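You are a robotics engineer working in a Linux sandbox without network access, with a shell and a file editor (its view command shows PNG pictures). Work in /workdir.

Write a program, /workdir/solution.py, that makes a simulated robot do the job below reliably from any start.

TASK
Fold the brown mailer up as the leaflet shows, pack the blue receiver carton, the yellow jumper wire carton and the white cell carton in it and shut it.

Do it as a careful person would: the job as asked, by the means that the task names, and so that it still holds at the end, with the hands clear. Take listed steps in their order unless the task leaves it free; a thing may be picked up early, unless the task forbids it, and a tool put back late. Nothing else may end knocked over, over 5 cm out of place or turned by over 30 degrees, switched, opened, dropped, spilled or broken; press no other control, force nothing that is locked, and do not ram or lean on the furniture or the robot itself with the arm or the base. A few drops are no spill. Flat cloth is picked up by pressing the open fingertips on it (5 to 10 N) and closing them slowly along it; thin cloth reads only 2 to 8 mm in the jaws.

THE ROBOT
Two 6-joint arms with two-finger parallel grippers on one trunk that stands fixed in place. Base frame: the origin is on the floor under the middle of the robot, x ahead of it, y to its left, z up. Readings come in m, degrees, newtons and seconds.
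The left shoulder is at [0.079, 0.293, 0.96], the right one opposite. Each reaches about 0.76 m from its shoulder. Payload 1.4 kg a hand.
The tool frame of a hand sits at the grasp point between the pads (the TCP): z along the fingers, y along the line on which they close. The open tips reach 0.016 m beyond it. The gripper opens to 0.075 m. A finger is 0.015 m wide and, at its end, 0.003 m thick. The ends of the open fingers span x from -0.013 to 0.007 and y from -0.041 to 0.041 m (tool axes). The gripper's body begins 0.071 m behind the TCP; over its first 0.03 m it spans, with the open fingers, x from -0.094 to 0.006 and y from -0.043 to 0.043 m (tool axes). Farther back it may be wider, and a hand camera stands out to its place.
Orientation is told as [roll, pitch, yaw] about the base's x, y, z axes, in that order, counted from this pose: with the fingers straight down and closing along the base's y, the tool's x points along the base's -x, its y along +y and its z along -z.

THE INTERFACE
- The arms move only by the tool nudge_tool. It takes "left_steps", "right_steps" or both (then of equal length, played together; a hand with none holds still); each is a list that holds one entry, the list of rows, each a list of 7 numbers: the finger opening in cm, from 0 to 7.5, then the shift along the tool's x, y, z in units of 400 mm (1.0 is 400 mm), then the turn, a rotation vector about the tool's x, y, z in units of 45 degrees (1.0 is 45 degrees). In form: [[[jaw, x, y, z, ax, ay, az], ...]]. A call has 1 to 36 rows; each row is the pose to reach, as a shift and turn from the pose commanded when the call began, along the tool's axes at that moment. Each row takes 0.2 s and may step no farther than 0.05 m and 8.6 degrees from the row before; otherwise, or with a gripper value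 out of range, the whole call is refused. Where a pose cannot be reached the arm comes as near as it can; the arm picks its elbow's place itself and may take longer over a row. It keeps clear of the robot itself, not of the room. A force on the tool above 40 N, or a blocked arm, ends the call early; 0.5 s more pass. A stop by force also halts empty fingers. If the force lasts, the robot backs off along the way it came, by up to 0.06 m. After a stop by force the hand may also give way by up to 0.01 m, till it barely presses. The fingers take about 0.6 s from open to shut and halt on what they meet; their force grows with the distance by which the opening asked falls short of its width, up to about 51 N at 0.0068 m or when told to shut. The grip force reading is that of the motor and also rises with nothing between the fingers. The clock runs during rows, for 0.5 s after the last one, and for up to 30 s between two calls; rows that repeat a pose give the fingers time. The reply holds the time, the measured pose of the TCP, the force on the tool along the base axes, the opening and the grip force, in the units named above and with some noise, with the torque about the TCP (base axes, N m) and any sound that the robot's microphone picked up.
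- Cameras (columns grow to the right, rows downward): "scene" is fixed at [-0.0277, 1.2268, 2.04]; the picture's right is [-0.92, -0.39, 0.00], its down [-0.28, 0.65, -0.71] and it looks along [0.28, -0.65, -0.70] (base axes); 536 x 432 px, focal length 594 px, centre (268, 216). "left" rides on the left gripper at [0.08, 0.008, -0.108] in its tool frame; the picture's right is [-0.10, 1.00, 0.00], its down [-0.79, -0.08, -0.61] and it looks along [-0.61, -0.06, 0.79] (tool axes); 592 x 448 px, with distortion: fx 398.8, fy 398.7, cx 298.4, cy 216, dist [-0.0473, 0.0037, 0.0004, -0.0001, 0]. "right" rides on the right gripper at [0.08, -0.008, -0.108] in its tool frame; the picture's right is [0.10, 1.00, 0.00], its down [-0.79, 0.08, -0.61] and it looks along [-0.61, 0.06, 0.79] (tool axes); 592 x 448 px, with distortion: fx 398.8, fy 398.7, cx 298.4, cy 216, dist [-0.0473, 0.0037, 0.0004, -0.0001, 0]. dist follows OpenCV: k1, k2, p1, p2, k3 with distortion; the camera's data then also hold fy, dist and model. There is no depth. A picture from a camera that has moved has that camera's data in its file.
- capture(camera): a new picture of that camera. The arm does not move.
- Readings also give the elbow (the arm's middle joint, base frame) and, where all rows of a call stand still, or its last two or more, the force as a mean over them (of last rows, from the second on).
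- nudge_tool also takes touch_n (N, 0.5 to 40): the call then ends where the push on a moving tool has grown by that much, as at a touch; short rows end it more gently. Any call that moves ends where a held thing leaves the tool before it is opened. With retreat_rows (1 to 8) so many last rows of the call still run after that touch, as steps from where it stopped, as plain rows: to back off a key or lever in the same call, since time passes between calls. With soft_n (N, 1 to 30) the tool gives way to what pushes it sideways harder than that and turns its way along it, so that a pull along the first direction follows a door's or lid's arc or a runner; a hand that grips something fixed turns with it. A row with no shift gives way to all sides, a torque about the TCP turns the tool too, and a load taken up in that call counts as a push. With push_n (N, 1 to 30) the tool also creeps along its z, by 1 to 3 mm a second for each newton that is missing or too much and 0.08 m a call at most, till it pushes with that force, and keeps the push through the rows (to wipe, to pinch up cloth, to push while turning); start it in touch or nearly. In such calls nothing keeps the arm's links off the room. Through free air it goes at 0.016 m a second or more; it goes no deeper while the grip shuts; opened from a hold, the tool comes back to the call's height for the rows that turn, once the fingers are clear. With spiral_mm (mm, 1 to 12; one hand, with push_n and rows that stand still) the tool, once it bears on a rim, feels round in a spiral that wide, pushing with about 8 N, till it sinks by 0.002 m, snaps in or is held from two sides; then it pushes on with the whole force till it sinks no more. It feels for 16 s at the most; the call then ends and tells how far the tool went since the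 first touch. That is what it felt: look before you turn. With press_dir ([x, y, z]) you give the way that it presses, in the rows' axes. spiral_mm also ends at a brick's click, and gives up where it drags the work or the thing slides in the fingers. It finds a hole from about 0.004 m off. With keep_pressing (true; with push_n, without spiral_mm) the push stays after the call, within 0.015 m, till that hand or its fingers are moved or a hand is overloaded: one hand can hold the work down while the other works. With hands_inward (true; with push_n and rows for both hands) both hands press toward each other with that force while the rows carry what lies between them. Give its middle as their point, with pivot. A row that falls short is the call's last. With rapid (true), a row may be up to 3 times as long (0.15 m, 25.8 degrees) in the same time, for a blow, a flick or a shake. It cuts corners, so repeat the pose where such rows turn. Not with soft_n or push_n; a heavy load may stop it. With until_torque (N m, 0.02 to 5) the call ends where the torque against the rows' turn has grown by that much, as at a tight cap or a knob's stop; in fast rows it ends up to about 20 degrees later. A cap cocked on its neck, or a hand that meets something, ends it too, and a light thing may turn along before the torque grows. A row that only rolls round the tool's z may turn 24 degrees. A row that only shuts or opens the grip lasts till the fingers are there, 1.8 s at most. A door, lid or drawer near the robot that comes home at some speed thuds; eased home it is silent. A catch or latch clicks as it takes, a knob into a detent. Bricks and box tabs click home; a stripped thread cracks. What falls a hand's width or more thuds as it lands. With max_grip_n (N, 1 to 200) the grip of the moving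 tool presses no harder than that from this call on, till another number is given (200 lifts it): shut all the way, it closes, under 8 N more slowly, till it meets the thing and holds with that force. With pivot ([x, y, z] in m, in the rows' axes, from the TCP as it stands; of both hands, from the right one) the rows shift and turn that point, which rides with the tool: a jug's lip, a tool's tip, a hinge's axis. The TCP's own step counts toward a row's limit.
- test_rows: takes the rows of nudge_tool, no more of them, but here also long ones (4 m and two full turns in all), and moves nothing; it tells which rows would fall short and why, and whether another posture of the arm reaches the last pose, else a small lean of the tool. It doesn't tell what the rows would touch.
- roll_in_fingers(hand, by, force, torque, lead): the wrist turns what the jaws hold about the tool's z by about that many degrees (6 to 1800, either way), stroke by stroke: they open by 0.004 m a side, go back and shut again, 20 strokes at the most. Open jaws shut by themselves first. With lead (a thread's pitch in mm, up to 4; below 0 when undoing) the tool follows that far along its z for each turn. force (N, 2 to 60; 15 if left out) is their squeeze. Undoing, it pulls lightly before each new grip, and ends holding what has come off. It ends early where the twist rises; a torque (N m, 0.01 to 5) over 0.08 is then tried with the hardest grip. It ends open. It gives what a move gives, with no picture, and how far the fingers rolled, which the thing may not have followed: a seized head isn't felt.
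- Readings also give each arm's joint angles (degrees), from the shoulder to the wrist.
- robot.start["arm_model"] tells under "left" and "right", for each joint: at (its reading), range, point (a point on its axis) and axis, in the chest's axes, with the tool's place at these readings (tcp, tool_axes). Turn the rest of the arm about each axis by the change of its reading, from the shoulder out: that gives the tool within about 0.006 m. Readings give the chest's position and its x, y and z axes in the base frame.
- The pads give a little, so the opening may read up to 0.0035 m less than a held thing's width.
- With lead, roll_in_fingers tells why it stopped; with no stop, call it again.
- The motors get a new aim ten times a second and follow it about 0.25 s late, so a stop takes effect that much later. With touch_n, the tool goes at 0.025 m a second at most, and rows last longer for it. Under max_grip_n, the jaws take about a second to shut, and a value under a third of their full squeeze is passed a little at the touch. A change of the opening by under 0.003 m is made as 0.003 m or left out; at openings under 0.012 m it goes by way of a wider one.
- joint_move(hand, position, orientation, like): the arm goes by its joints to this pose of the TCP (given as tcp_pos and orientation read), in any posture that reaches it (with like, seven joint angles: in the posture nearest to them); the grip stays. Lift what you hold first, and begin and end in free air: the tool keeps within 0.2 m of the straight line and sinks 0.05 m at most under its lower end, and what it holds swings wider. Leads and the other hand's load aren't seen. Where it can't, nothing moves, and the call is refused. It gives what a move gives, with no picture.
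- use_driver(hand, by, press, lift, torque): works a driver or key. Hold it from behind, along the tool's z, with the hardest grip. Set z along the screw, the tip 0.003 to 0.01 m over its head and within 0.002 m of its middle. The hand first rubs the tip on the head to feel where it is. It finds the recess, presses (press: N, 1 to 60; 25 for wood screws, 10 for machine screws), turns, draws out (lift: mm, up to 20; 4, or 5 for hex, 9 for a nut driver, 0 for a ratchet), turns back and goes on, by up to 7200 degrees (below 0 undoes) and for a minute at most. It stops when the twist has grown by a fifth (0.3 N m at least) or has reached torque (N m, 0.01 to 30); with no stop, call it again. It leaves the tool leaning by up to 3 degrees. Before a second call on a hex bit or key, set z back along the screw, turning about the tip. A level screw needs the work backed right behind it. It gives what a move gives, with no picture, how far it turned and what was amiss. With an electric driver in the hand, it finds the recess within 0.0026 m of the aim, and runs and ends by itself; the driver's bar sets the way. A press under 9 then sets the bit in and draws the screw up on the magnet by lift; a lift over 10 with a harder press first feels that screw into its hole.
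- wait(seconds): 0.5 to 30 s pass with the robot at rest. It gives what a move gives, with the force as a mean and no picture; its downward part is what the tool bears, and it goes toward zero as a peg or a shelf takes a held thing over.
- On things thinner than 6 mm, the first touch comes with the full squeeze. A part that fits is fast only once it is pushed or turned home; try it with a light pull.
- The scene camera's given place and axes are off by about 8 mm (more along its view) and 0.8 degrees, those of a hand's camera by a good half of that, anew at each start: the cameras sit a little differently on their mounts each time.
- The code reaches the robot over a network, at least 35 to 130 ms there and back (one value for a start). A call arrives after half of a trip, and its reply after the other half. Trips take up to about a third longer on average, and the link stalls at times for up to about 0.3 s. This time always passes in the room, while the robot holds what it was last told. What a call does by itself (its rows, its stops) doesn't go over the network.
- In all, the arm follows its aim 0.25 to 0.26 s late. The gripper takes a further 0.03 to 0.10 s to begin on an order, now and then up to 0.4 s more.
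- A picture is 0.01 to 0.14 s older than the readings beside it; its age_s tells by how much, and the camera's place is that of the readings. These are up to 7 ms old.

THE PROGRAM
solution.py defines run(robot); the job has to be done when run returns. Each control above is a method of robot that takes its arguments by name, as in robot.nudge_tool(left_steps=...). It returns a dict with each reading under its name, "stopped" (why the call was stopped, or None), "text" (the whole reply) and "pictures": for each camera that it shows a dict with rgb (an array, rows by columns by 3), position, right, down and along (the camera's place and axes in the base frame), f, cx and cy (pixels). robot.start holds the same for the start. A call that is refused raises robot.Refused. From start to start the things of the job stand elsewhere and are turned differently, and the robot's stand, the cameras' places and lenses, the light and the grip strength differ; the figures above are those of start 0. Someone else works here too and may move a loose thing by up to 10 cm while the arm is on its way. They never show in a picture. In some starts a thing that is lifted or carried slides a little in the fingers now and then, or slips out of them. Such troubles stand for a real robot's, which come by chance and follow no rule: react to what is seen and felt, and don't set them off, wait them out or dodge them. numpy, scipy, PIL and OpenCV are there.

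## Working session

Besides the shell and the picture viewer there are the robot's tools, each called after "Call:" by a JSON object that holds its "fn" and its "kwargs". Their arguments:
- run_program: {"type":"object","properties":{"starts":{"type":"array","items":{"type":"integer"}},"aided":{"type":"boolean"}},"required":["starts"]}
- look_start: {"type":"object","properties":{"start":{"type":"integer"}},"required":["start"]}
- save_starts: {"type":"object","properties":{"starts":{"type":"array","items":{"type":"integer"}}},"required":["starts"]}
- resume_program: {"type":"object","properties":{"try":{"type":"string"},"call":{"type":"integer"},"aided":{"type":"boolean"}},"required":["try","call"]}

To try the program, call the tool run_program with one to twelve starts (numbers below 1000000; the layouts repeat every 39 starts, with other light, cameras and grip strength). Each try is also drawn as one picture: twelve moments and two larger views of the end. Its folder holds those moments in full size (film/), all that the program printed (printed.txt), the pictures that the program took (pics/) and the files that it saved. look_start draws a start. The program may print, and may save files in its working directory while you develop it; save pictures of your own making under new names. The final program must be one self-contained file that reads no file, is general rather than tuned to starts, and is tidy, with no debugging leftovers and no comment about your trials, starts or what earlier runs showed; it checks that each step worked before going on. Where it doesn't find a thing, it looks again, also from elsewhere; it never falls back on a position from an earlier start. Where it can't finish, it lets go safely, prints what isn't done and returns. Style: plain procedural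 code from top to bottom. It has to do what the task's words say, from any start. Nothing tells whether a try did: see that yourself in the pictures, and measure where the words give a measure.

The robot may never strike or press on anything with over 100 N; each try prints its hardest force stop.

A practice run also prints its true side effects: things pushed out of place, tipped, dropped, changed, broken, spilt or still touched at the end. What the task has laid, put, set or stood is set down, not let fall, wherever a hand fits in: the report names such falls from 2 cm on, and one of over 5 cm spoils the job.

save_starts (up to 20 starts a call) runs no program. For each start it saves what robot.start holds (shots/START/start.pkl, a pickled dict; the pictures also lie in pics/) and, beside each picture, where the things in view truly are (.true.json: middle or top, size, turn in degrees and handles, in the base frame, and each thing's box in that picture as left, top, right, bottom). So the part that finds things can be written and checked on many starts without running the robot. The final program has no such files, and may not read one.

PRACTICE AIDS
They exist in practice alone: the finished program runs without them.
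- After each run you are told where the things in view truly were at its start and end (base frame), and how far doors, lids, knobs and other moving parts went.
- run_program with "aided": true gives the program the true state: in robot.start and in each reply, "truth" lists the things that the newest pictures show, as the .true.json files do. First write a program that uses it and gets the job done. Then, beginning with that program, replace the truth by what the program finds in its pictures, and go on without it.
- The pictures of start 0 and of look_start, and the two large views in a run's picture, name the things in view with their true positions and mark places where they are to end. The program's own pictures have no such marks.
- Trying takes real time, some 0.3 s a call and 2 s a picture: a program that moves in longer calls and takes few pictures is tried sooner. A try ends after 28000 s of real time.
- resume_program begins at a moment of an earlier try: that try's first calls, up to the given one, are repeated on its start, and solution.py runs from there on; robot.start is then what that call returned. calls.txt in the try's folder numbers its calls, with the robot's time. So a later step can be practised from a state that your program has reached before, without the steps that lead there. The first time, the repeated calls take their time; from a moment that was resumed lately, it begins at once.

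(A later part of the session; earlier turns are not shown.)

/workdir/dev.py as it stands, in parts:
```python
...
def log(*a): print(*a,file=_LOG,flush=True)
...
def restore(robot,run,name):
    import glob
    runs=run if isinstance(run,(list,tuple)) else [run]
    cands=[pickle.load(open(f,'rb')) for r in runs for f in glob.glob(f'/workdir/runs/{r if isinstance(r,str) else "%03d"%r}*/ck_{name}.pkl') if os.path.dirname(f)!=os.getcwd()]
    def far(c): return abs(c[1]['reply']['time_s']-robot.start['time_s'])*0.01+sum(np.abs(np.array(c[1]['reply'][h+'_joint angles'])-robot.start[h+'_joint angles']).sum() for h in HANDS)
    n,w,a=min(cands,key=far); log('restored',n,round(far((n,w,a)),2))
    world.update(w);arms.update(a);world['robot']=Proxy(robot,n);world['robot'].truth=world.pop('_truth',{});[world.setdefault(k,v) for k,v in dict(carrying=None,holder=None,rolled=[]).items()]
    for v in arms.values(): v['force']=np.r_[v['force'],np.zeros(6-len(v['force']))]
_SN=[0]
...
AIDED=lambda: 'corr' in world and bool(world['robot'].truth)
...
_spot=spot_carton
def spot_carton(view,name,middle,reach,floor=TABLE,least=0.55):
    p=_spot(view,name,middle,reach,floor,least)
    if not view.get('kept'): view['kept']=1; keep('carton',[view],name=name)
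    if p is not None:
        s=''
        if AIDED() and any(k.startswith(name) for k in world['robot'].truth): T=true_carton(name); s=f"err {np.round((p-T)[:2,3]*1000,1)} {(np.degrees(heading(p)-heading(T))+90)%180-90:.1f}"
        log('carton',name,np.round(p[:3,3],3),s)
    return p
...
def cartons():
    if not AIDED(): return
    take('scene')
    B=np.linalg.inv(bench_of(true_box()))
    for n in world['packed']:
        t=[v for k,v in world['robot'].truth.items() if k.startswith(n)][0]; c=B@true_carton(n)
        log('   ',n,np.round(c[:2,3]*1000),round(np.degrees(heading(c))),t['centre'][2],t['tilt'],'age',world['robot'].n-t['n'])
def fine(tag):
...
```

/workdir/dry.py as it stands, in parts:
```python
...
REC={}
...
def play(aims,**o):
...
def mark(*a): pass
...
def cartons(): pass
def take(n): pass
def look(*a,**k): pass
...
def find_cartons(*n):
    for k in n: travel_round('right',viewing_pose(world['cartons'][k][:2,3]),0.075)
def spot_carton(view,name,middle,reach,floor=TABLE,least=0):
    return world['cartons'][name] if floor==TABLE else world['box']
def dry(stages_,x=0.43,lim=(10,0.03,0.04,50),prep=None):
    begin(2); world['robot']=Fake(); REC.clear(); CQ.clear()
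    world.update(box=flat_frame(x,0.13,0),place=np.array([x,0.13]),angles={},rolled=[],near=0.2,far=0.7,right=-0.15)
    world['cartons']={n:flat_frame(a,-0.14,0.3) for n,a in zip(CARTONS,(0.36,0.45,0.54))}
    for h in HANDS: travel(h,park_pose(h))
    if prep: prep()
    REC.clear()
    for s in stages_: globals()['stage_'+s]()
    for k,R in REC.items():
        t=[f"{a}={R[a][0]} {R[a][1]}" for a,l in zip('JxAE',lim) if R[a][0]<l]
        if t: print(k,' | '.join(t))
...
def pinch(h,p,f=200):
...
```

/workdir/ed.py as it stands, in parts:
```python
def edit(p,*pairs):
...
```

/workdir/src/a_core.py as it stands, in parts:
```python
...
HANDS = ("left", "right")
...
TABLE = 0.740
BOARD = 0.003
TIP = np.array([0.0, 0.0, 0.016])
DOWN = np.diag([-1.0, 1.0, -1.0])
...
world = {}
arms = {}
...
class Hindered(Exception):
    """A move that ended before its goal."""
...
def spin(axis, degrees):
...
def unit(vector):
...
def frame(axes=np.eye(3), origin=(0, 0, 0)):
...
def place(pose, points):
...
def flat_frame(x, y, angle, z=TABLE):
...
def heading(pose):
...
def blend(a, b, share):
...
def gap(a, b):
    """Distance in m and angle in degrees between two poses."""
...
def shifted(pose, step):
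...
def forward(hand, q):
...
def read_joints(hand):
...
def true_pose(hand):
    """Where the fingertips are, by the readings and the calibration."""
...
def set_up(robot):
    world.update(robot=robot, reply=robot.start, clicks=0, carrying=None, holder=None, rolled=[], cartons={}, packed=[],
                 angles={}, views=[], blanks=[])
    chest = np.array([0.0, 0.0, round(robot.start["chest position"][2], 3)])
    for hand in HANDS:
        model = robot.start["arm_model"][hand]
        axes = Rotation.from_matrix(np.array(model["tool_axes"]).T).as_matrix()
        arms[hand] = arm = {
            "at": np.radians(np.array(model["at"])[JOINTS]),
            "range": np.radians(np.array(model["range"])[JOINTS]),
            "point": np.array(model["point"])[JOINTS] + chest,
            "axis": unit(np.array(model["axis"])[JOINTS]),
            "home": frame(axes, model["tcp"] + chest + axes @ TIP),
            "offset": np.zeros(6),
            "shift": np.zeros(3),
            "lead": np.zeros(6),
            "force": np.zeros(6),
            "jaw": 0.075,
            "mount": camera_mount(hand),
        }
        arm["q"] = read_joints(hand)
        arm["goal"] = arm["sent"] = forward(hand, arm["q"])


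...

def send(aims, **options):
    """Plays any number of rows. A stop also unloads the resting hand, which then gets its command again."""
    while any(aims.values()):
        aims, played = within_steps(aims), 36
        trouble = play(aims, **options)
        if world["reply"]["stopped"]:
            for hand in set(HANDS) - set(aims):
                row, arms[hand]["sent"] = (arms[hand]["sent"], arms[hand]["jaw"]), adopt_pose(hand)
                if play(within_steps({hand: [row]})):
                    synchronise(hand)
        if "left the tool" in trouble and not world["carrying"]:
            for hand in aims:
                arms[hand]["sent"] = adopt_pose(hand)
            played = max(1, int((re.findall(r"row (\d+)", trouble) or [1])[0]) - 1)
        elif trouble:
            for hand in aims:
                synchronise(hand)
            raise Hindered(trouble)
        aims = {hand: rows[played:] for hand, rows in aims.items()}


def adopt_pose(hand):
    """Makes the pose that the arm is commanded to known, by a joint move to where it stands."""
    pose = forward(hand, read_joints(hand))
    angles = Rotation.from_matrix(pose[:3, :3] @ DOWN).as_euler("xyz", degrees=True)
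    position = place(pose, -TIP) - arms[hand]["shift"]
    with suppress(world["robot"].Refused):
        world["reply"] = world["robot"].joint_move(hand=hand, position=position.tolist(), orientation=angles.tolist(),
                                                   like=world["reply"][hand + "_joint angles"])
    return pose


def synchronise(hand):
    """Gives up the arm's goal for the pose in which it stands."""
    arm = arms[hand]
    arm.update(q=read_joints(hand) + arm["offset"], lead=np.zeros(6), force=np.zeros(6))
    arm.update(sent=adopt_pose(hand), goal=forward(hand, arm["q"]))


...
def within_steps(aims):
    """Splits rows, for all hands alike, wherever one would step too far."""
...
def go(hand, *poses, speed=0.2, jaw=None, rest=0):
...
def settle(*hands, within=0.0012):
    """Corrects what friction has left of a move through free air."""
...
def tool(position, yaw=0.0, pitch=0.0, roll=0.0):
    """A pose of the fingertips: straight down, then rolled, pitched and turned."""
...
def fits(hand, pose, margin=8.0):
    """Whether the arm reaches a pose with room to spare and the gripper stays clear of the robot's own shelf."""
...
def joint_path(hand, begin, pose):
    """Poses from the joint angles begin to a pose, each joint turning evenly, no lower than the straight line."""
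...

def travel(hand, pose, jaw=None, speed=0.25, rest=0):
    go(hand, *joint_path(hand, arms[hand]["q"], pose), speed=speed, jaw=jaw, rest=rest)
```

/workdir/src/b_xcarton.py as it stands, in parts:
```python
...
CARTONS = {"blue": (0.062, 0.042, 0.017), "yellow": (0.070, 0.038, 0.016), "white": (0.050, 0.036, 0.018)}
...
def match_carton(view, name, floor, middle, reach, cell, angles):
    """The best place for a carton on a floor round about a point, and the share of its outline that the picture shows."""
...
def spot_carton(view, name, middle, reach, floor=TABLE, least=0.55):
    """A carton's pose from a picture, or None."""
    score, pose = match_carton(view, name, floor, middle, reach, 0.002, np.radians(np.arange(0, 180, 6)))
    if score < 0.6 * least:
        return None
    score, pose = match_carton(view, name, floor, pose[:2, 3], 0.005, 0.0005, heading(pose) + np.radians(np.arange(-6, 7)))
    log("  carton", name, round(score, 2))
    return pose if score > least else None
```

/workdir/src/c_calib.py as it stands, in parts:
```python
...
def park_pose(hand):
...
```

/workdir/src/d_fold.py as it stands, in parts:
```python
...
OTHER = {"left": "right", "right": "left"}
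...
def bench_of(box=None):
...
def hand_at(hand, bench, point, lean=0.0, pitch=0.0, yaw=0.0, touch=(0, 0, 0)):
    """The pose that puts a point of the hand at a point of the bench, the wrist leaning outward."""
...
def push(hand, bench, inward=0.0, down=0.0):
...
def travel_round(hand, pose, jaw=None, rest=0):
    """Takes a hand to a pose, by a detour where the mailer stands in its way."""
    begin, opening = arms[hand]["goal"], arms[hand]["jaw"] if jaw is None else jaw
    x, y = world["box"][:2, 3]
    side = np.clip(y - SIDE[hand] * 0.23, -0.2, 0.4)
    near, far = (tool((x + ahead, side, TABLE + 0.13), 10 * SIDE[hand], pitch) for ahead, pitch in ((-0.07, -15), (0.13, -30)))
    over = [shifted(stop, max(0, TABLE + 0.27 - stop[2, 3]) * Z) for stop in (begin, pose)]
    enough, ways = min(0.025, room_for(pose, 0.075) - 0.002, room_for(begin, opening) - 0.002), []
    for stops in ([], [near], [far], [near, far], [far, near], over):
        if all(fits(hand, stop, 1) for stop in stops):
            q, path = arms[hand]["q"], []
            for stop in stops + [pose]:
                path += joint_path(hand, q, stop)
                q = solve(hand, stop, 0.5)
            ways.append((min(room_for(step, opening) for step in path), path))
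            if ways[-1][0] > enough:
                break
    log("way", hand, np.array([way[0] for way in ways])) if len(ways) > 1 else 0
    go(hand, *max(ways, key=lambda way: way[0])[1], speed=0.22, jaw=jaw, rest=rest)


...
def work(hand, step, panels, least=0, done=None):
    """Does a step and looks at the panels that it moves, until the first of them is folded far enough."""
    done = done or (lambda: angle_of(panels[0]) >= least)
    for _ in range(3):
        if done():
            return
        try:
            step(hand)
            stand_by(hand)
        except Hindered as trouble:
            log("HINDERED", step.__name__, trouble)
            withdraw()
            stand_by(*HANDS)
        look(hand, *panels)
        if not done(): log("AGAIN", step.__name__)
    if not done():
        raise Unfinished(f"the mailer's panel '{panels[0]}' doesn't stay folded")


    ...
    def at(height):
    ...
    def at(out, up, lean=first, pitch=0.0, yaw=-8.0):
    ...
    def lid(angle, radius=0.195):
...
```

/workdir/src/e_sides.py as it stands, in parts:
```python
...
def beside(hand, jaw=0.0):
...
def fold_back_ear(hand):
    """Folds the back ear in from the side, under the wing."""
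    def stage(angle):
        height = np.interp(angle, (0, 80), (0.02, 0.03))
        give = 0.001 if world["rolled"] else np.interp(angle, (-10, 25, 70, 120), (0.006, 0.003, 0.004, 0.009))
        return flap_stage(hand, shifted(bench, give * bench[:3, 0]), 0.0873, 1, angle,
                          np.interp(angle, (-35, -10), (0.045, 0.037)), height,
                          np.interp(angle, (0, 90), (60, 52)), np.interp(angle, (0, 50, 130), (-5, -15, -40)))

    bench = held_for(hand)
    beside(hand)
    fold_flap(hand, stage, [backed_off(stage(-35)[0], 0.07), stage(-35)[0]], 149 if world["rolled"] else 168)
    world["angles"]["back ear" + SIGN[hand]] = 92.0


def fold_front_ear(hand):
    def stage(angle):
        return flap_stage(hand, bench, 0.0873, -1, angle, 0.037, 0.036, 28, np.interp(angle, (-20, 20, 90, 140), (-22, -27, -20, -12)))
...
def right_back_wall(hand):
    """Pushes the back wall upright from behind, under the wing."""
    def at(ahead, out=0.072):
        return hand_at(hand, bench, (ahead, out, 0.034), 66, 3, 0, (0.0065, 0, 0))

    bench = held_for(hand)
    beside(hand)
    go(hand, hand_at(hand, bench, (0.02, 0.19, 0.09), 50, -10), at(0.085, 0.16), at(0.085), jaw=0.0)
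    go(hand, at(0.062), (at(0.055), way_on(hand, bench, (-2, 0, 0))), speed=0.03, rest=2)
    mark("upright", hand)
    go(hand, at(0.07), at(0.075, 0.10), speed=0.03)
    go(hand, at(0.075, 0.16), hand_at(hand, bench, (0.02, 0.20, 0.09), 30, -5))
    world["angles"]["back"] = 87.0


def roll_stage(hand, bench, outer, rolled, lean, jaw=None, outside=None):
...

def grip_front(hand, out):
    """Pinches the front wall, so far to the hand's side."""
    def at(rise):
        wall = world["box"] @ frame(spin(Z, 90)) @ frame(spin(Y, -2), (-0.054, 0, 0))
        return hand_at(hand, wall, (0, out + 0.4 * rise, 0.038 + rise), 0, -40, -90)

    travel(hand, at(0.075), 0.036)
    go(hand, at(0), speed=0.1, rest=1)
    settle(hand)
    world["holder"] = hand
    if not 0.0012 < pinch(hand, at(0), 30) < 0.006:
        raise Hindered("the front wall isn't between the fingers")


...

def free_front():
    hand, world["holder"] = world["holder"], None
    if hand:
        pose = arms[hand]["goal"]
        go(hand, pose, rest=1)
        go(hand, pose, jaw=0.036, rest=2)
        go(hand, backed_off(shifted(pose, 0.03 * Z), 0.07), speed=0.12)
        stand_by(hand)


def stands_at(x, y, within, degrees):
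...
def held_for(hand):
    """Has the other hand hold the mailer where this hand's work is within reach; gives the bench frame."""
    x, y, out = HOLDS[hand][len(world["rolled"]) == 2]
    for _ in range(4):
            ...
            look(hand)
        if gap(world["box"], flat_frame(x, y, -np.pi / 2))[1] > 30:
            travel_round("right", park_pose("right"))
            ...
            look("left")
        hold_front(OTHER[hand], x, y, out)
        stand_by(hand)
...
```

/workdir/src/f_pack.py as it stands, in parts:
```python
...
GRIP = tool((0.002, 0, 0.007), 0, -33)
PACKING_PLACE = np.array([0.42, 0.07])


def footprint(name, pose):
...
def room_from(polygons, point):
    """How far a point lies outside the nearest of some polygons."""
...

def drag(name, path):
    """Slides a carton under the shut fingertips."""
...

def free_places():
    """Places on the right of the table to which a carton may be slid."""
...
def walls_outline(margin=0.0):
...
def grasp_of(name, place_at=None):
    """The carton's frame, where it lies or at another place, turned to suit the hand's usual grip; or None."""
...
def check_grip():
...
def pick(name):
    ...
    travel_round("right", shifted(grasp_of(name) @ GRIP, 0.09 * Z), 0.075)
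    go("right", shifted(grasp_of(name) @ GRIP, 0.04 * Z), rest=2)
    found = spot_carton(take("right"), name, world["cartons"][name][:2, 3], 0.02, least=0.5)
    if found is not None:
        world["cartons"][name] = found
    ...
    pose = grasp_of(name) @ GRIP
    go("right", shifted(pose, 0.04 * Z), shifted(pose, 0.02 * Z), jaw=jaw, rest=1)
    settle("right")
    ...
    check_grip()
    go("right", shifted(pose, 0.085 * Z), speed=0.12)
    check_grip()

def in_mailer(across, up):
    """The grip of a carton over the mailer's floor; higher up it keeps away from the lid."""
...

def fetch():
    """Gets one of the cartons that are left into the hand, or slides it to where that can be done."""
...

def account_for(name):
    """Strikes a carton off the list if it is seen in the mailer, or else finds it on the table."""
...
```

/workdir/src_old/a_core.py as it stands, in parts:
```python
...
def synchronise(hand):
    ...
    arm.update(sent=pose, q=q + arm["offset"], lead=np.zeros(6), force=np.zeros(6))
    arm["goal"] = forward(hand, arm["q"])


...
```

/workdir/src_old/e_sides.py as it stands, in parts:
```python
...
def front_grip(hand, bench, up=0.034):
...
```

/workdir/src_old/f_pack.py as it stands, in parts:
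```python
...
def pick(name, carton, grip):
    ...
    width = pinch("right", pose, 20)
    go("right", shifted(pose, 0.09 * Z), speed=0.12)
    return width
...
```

```bash
cd /workdir && cat ed.py
python3 - <<'E'
from ed import edit
edit('src/a_core.py',
(('def send(aims','def synchronise(hand)'),'''def send(aims, **options):
    """Plays any number of rows. A stop also unloads the resting hand, which then gets its command again."""
    while any(aims.values()):
        aims, played = within_steps(aims), 36
        trouble = play(aims, **options)
        if trouble:
            resting = {hand: [(arms[hand]["sent"], arms[hand]["jaw"])] for hand in HANDS if hand not in aims}
            for _ in range(3):
                if all([adopt_pose(hand) for hand in HANDS]):
                    break
            if resting and play(within_steps(resting)) or "left the tool" not in trouble or world["carrying"]:
                for hand in aims:
                    synchronise(hand)
                raise Hindered(trouble)
            played = max(1, int((re.findall(r"row (\\d+)", trouble) or [1])[0]) - 1)
        aims = {hand: rows[played:] for hand, rows in aims.items()}


def adopt_pose(hand):
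    """Makes the pose that the arm is commanded to known, by a joint move to where it stands; tells whether that ran through."""
    pose = arms[hand]["sent"] = forward(hand, read_joints(hand))
    angles = Rotation.from_matrix(pose[:3, :3] @ DOWN).as_euler("xyz", degrees=True)
    position = place(pose, -TIP) - arms[hand]["shift"]
    try:
        world["reply"] = world["robot"].joint_move(hand=hand, position=position.tolist(), orientation=angles.tolist(),
                                                   like=world["reply"][hand + "_joint angles"])
    except world["robot"].Refused:
        log("REFUSED joint move", hand)
        return True
    return not world["reply"]["stopped"]


'''),
('''    arm.update(sent=adopt_pose(hand), goal=forward(hand, arm["q"]))''','''    arm["goal"] = forward(hand, arm["q"])
    adopt_pose(hand)'''),
('''def travel(hand, pose, jaw=None, speed=0.25, rest=0):
    go(hand, *joint_path(hand, arms[hand]["q"], pose), speed=speed, jaw=jaw, rest=rest)''','''def follow(hand, path, speed, jaw, rest):
    """A move through free air. Where the arm ends far from its goal, it gets its command anew."""
    go(hand, *path, speed=speed, jaw=jaw, rest=rest)
    arm = arms[hand]
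    if np.abs(read_joints(hand) + arm["offset"] - arm["q"]).max() > np.radians(2.5):
        log("ASTRAY", hand, np.degrees(read_joints(hand) + arm["offset"] - arm["q"]).round(1))
        row = arm["sent"], arm["jaw"]
        adopt_pose(hand)
        send({hand: [row] * 3})


def travel(hand, pose, jaw=None, rest=0):
    follow(hand, joint_path(hand, arms[hand]["q"], pose), 0.25, jaw, rest)'''))
edit('src/d_fold.py',('''    go(hand, *max(ways, key=lambda way: way[0])[1], speed=0.22, jaw=jaw, rest=rest)''','''    follow(hand, max(ways, key=lambda way: way[0])[1], 0.22, jaw, rest)'''))
edit('src/e_sides.py',
('''    bench = held_for(hand)
    beside(hand)
    go(hand, hand_at(hand, bench, (0.02, 0.19, 0.09), 50, -10), at(0.085, 0.16), at(0.085), jaw=0.0)
''','''    held_for(hand)
    x, y = world["place"]
    carry(OTHER[hand], x - 0.035, y - 0.015)
    bench = bench_of()
    beside(hand)
    go(hand, hand_at(hand, bench, (0.02, 0.19, 0.09), 50, -10), at(0.085, 0.16), at(0.085), jaw=0.0, rest=1)
    settle(hand)
'''),
('''    world["angles"]["back"] = 87.0
''','''    world["angles"]["back"] = 87.0
    carry(OTHER[hand], x, y)
'''),
(('def grip_front(','def free_front'),'''def front_grip(hand, box, out, rise=0.0):
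    """The hand astride the front wall, so far to its own side."""
    wall = box @ frame(spin(Z, 90)) @ frame(spin(Y, -2), (-0.054, 0, 0))
    return hand_at(hand, wall, (0, out + 0.4 * rise, 0.038 + rise), 0, -40, -90)


def reaches_front(hand, out, *boxes):
    return all(fits(hand, front_grip(hand, box, out, rise), 4) for box in boxes for rise in (0, 0.075))


def hold_front(hand, x, y, out=0.044):
    """Pinches the front wall and takes the mailer to a place."""
    travel(hand, front_grip(hand, world["box"], out, 0.075), 0.036)
    grip = front_grip(hand, world["box"], out)
    go(hand, grip, speed=0.1, rest=1)
    settle(hand)
    world["holder"] = hand
    if not 0.0012 < pinch(hand, grip, 30) < 0.006:
        raise Hindered("the front wall isn't between the fingers")
    carry(hand, x, y)


def carry(hand, x, y):
    """Slides the mailer in the hand to a place, with its lid ahead, and holds it down there."""
    box, target = world["box"], flat_frame(x, y, -np.pi / 2)
    grip = np.linalg.inv(box) @ arms[hand]["goal"]
    shares = np.linspace(0, 1, 3 + int(gap(box, target)[1] / 10))
    path = [frame(blend(box, target, share)[:3, :3], blend(box, target, share ** 2)[:3, 3]) for share in shares]
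    go(hand, *[shifted(stop @ grip, 0.004 * Z) for stop in path], speed=0.06, rest=1)
    settle(hand)
    go(hand, target @ grip, (target @ grip, -8 * Z), speed=0.03, rest=2)
    world.update(box=target, place=np.array([x, y]))


def bring_mailer(x, y, out):
    """Takes the mailer to a place with whichever hand can do that, and lets go."""
    boxes = world["box"], flat_frame(x, y, -np.pi / 2)
    ways = [(hand, out) for hand in HANDS for out in (out, 0.01, -0.03) if reaches_front(hand, out, *boxes)]
    hand, out = (ways or [("left", out)])[0]
    travel_round(OTHER[hand], park_pose(OTHER[hand]))
    hold_front(hand, x, y, out)
    free_front()
    look(hand)


'''),
(('''        if gap(world["box"], flat_frame(x, y, -np.pi / 2))[1] > 30:''','''        hold_front(OTHER[hand], x, y, out)'''),'''        if not stands_at(x, y, 0.2, 30) or not reaches_front(OTHER[hand], out, world["box"]):
            bring_mailer(x, y, 0.01)
'''))
edit('src/b_xcarton.py',(('def spot_carton(','    log("  carton"'),'''def spot_carton(view, name, middle, reach, floors=(TABLE,), least=0.55):
    """A carton's pose from a picture, on whichever of some floors its size fits best; or None."""
    def closer(floor):
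        eye = view["pose"][:3, 3]
        spot = eye + (rough[:3, 3] - eye) * (floor - eye[2]) / (rough[2, 3] - eye[2])
        return match_carton(view, name, floor, spot[:2], 0.005, 0.0005, heading(rough) + np.radians(np.arange(-5, 6)))

    score, rough = match_carton(view, name, np.median(floors), middle, reach, 0.002, np.radians(np.arange(0, 180, 6)))
    if score < 0.6 * least:
        return None
    score, pose = max(map(closer, floors), key=lambda match: match[0])
'''))
edit('src/a_core.py',('packed=[]','packed={}'))
edit('src/f_pack.py',
('PACKING_PLACE = np.array([0.42, 0.07])','PACKING_PLACE = np.array([0.42, 0.07])\nCLEAR_FLOOR = np.array([(-0.036, -0.068), (0.044, 0.068)])'),
(('def drag(name, path)','def free_places'),'''def touch_down(pose, press):
    """Lowers the right hand from just over a pose till it bears on something; tells how much higher that is than the pose."""
    go("right", shifted(pose, 0.012 * Z), speed=0.08, rest=1)
    settle("right")
    rise = 0.0
    for _ in range(3):
        go("right", (shifted(pose, rise * Z), -press * Z), speed=0.03, rest=2)
        rise, before = (true_pose("right") - pose)[2, 3], rise
        if rise > before - 0.002:
            break
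    log("touch", round(rise * 1000, 1))
    return rise


def slide(path, pull):
    """Slides a carton under the shut fingertips, which pull with this share of their push."""
    rise, along = touch_down(path[0], 4) * Z, unit((path[-1] - path[0])[:3, 3])
    go("right", *[(shifted(pose, rise), 4 * (pull * along - Z)) for pose in path], speed=0.06, rest=2)
    go("right", (shifted(path[-1], rise), -Z), shifted(path[-1], 0.025 * Z), speed=0.06)


def drag(name, path):
    """Slides a carton over the table and finds it there."""
    log("drag", name, path[0][:3, 3], path[-1][:3, 3])
    travel_round("right", shifted(path[0], 0.07 * Z), 0.0, rest=2)
    slide(path, 0.5)
    go("right", shifted(path[-1], 0.07 * Z))
    world["cartons"][name] = shifted(world["cartons"][name], (path[-1] - path[0])[:3, 3])
    find_cartons(name)


'''),
('''    go("right", shifted(grasp_of(name) @ GRIP, 0.04 * Z), rest=2)
    found = spot_carton(take("right"), name, world["cartons"][name][:2, 3], 0.02, least=0.5)
''','''    go("right", grasp_of(name) @ shifted(GRIP, (-0.015, 0, 0.035)), rest=2)
    found = spot_carton(take("right"), name, world["cartons"][name][:2, 3], 0.025, TABLE + 0.002 * np.arange(-5, 3))
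'''),
('''shifted(pose, 0.04 * Z), shifted(pose, 0.02 * Z), jaw=jaw''','''shifted(pose, 0.035 * Z), shifted(pose, 0.02 * Z), jaw=jaw'''),
('shifted(pose, 0.085 * Z), speed=0.12','shifted(pose, 0.09 * Z), speed=0.12'),
(('def in_mailer(','def fetch()'),'''def in_mailer(across, up, ahead=0.004):
    """The grip of a carton over the mailer's floor; higher up it keeps away from the lid."""
    ahead = np.interp(up, (0.012, 0.07, 0.09), (ahead, -0.008, -0.035))
    return bench_of() @ frame(origin=(ahead, across, BOARD + up)) @ GRIP


def enter(across):
    travel_round("right", in_mailer(across, 0.09), None if world["carrying"] else 0.0, rest=1)
    go("right", in_mailer(across, 0.075), speed=0.08, rest=1)
    settle("right")


def emerge(across):
    go("right", *[in_mailer(across, up) for up in (0.03, 0.07, 0.09)], speed=0.1)


def free_spot(name):
    """Where across the mailer there is most room for a carton, and how much is left beside it there."""
    def room(across):
        return min([max(span.min() - across, across - span.max()) for span in spans] + [1.0])

    spans = [footprint(other, pose)[:, 1] for other, pose in world["packed"].items()]
    half = CARTONS[name][1] / 2
    across = max(np.linspace(0.051 - half, half - 0.051, 65), key=room)
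    return across, room(across) - half


def set_down(name):
    """Lowers the carton in the hand on the mailer's floor and lets go of it."""
    across = free_spot(name)[0]
    enter(across)
    check_grip()
    rise = touch_down(in_mailer(across, 0), 2.5)
    mark("down", "right", ("right",))
    world["carrying"] = None
    go("right", in_mailer(across, rise), jaw=CARTONS[name][1] + 0.006, rest=3)
    emerge(across)


def spread(name):
    """Opens the fingers between the cartons in the mailer to make room for another."""
    across, ahead = free_spot(name)[0], np.mean([pose[0, 3] for pose in world["packed"].values()])
    enter(across)
    go("right", in_mailer(across, 0.02, ahead), speed=0.1, rest=1)
    settle("right")
    floor = in_mailer(across, -GRIP[2, 3], ahead)
    pose = shifted(floor, (touch_down(floor, 2) + 0.003) * Z)
    for jaw in np.linspace(0.012, CARTONS[name][1] + 0.011, 5):
        go("right", pose, jaw=jaw, rest=1)
    go("right", pose, jaw=0.035, rest=1)
    emerge(across)


def gather(name):
    """Slides a carton that lies in the way of the lid's flaps toward the middle; tells whether there was need."""
    corners, (ahead, across) = footprint(name, world["packed"][name]), world["packed"][name][:2, 3]
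    if np.all((corners > CLEAR_FLOOR[0]) & (corners < CLEAR_FLOOR[1])):
        return False
    step = np.maximum(CLEAR_FLOOR[0] + 0.005 - corners.min(0), 0) - np.maximum(corners.max(0) - CLEAR_FLOOR[1] + 0.005, 0)
    across = np.clip(across, -0.05, 0.05)
    begin = in_mailer(across, CARTONS[name][2] - GRIP[2, 3], ahead)
    enter(across)
    log("gather", name, step)
    slide([begin, shifted(begin, bench_of()[:3, :2] @ step)], 0.7)
    emerge(across + step[1])
    return True


def move_mailer(x, y):
    if not stands_at(x, y, 0.015, 7):
        bring_mailer(x, y, 0.044)
    if gap(arms["left"]["goal"], park_pose("left"))[0] > 1e-4:
        travel_round("left", park_pose("left"))


'''),
(('def account_for(','        except Hindered as trouble'),'''def look_inside(unsure=None):
    """Finds the mailer and what lies in it from above; a carton that is not seen there is sought on the table."""
    travel_round("right", bench_of() @ tool((-0.02, -0.05, 0.14), 90, -5), 0.075, rest=2)
    if not locate("right", ()):
        raise Hindered("the mailer isn't where it was")
    view = take("right")
    for name in {*world["packed"], unsure} - {None}:
        for floor in TABLE + BOARD + np.array([0, 0.01, 0.018]):
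            found = spot_carton(view, name, world["box"][:2, 3], 0.075, [floor], 0.45)
            if found is not None and room_from([walls_outline()], found[:2, 3]) < -0.012:
                world["packed"][name] = np.linalg.inv(bench_of()) @ found
                world["cartons"].pop(name, None)
                break
    cartons()
    if unsure in world["cartons"]:
        find_cartons(unsure)


def pack():
    """Lays two cartons side by side on the mailer's floor, pushes them apart and lays the third between them."""
    unsure, spreads, gathers = None, 3, 3
    for _ in range(24):
        try:
            if not world["carrying"]:
                move_mailer(*PACKING_PLACE)
                look_inside(unsure)
                unsure, left = None, list(world["cartons"])
                if not left:
                    gathers -= 1
                    if gathers < 0 or not any([gather(name) for name in world["packed"]]):
                        return travel_round("right", park_pose("right"), 0.075)
                elif len(left) == 1 and free_spot(left[0])[1] < 0.006 and spreads:
                    spreads -= 1
                    spread(left[0])
                else:
                    fetch()
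            if world["carrying"]:
                unsure = world["carrying"]
                set_down(unsure)
'''))
edit('dev.py',('''def spot_carton(view,name,middle,reach,floor=TABLE,least=0.55):
    p=_spot(view,name,middle,reach,floor,least)''','''def spot_carton(view,name,middle,reach,floors=(TABLE,),least=0.55):
    p=_spot(view,name,middle,reach,floors,least)'''),
("""t['centre'][2],t['tilt'],'age',world['robot'].n-t['n'])""","""t['centre'][2],t['tilt'],'est',np.round(world['packed'][n][:2,3]*1000),round(np.degrees(heading(world['packed'][n]))),'age',world['robot'].n-t['n'])"""),
("""    if not AIDED(): return
    take('scene')
    B=""","""    if not AIDED(): return [log('   ',n,'est',np.round(p[:2,3]*1000),round(np.degrees(heading(p)))) for n,p in world['packed'].items()]
    B="""),
("    for v in arms.values(): v['force']","    world['packed']=world['packed'] or {}\n    for v in arms.values(): v['force']"))
edit('dry.py',(('def spot_carton(','def dry('),'''def spot_carton(view,name,middle,reach,floors=(TABLE,),least=0):
    if len(floors)>1: return world['cartons'][name]
    n=list(world['packed']).index(name) if name in world['packed'] else len(world['packed'])
    return bench_of()@flat_frame(0.004,((0.03,-0.032,0) if not REC.get('packed/pack/spread') else (0.052,-0.05,0))[n],0,BOARD)
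def locate(*a): return True
'''))
E
grep -n "speed=" src/*.py | grep travel; python3 dry.py 0.43
```

```text
def edit(p,*pairs):
    s=open(p).read()
    for a,b in pairs:
        if isinstance(a,tuple): a=s[s.index(a[0]):s.index(a[1],s.index(a[0])+1) if a[1] else None]
        assert s.count(a)==1,(p,a,s.count(a)); s=s.replace(a,b)
    open(p,'w').write(s)Traceback (most recent call last):
  File "/workdir/dry.py", line 67, in <module>
    if __name__=='__main__': dry(STAGES[2:],float(sys.argv[1]))
                             ~~~^^^^^^^^^^^^^^^^^^^^^^^^^^^^^^^
  File "/workdir/dry.py", line 59, in dry
    for s in stages_: globals()['stage_'+s]()
                      ~~~~~~~~~~~~~~~~~~~~~^^
  File "<string>", line 2090, in stage_right
  File "<string>", line 1578, in fold_side
  File "<string>", line 1099, in work
  File "<string>", line 1372, in fold_back_ear
  File "<string>", line 1569, in held_for
  File "<string>", line 1535, in bring_mailer
UnboundLocalError: cannot access local variable 'out' where it is not associated with a value
```

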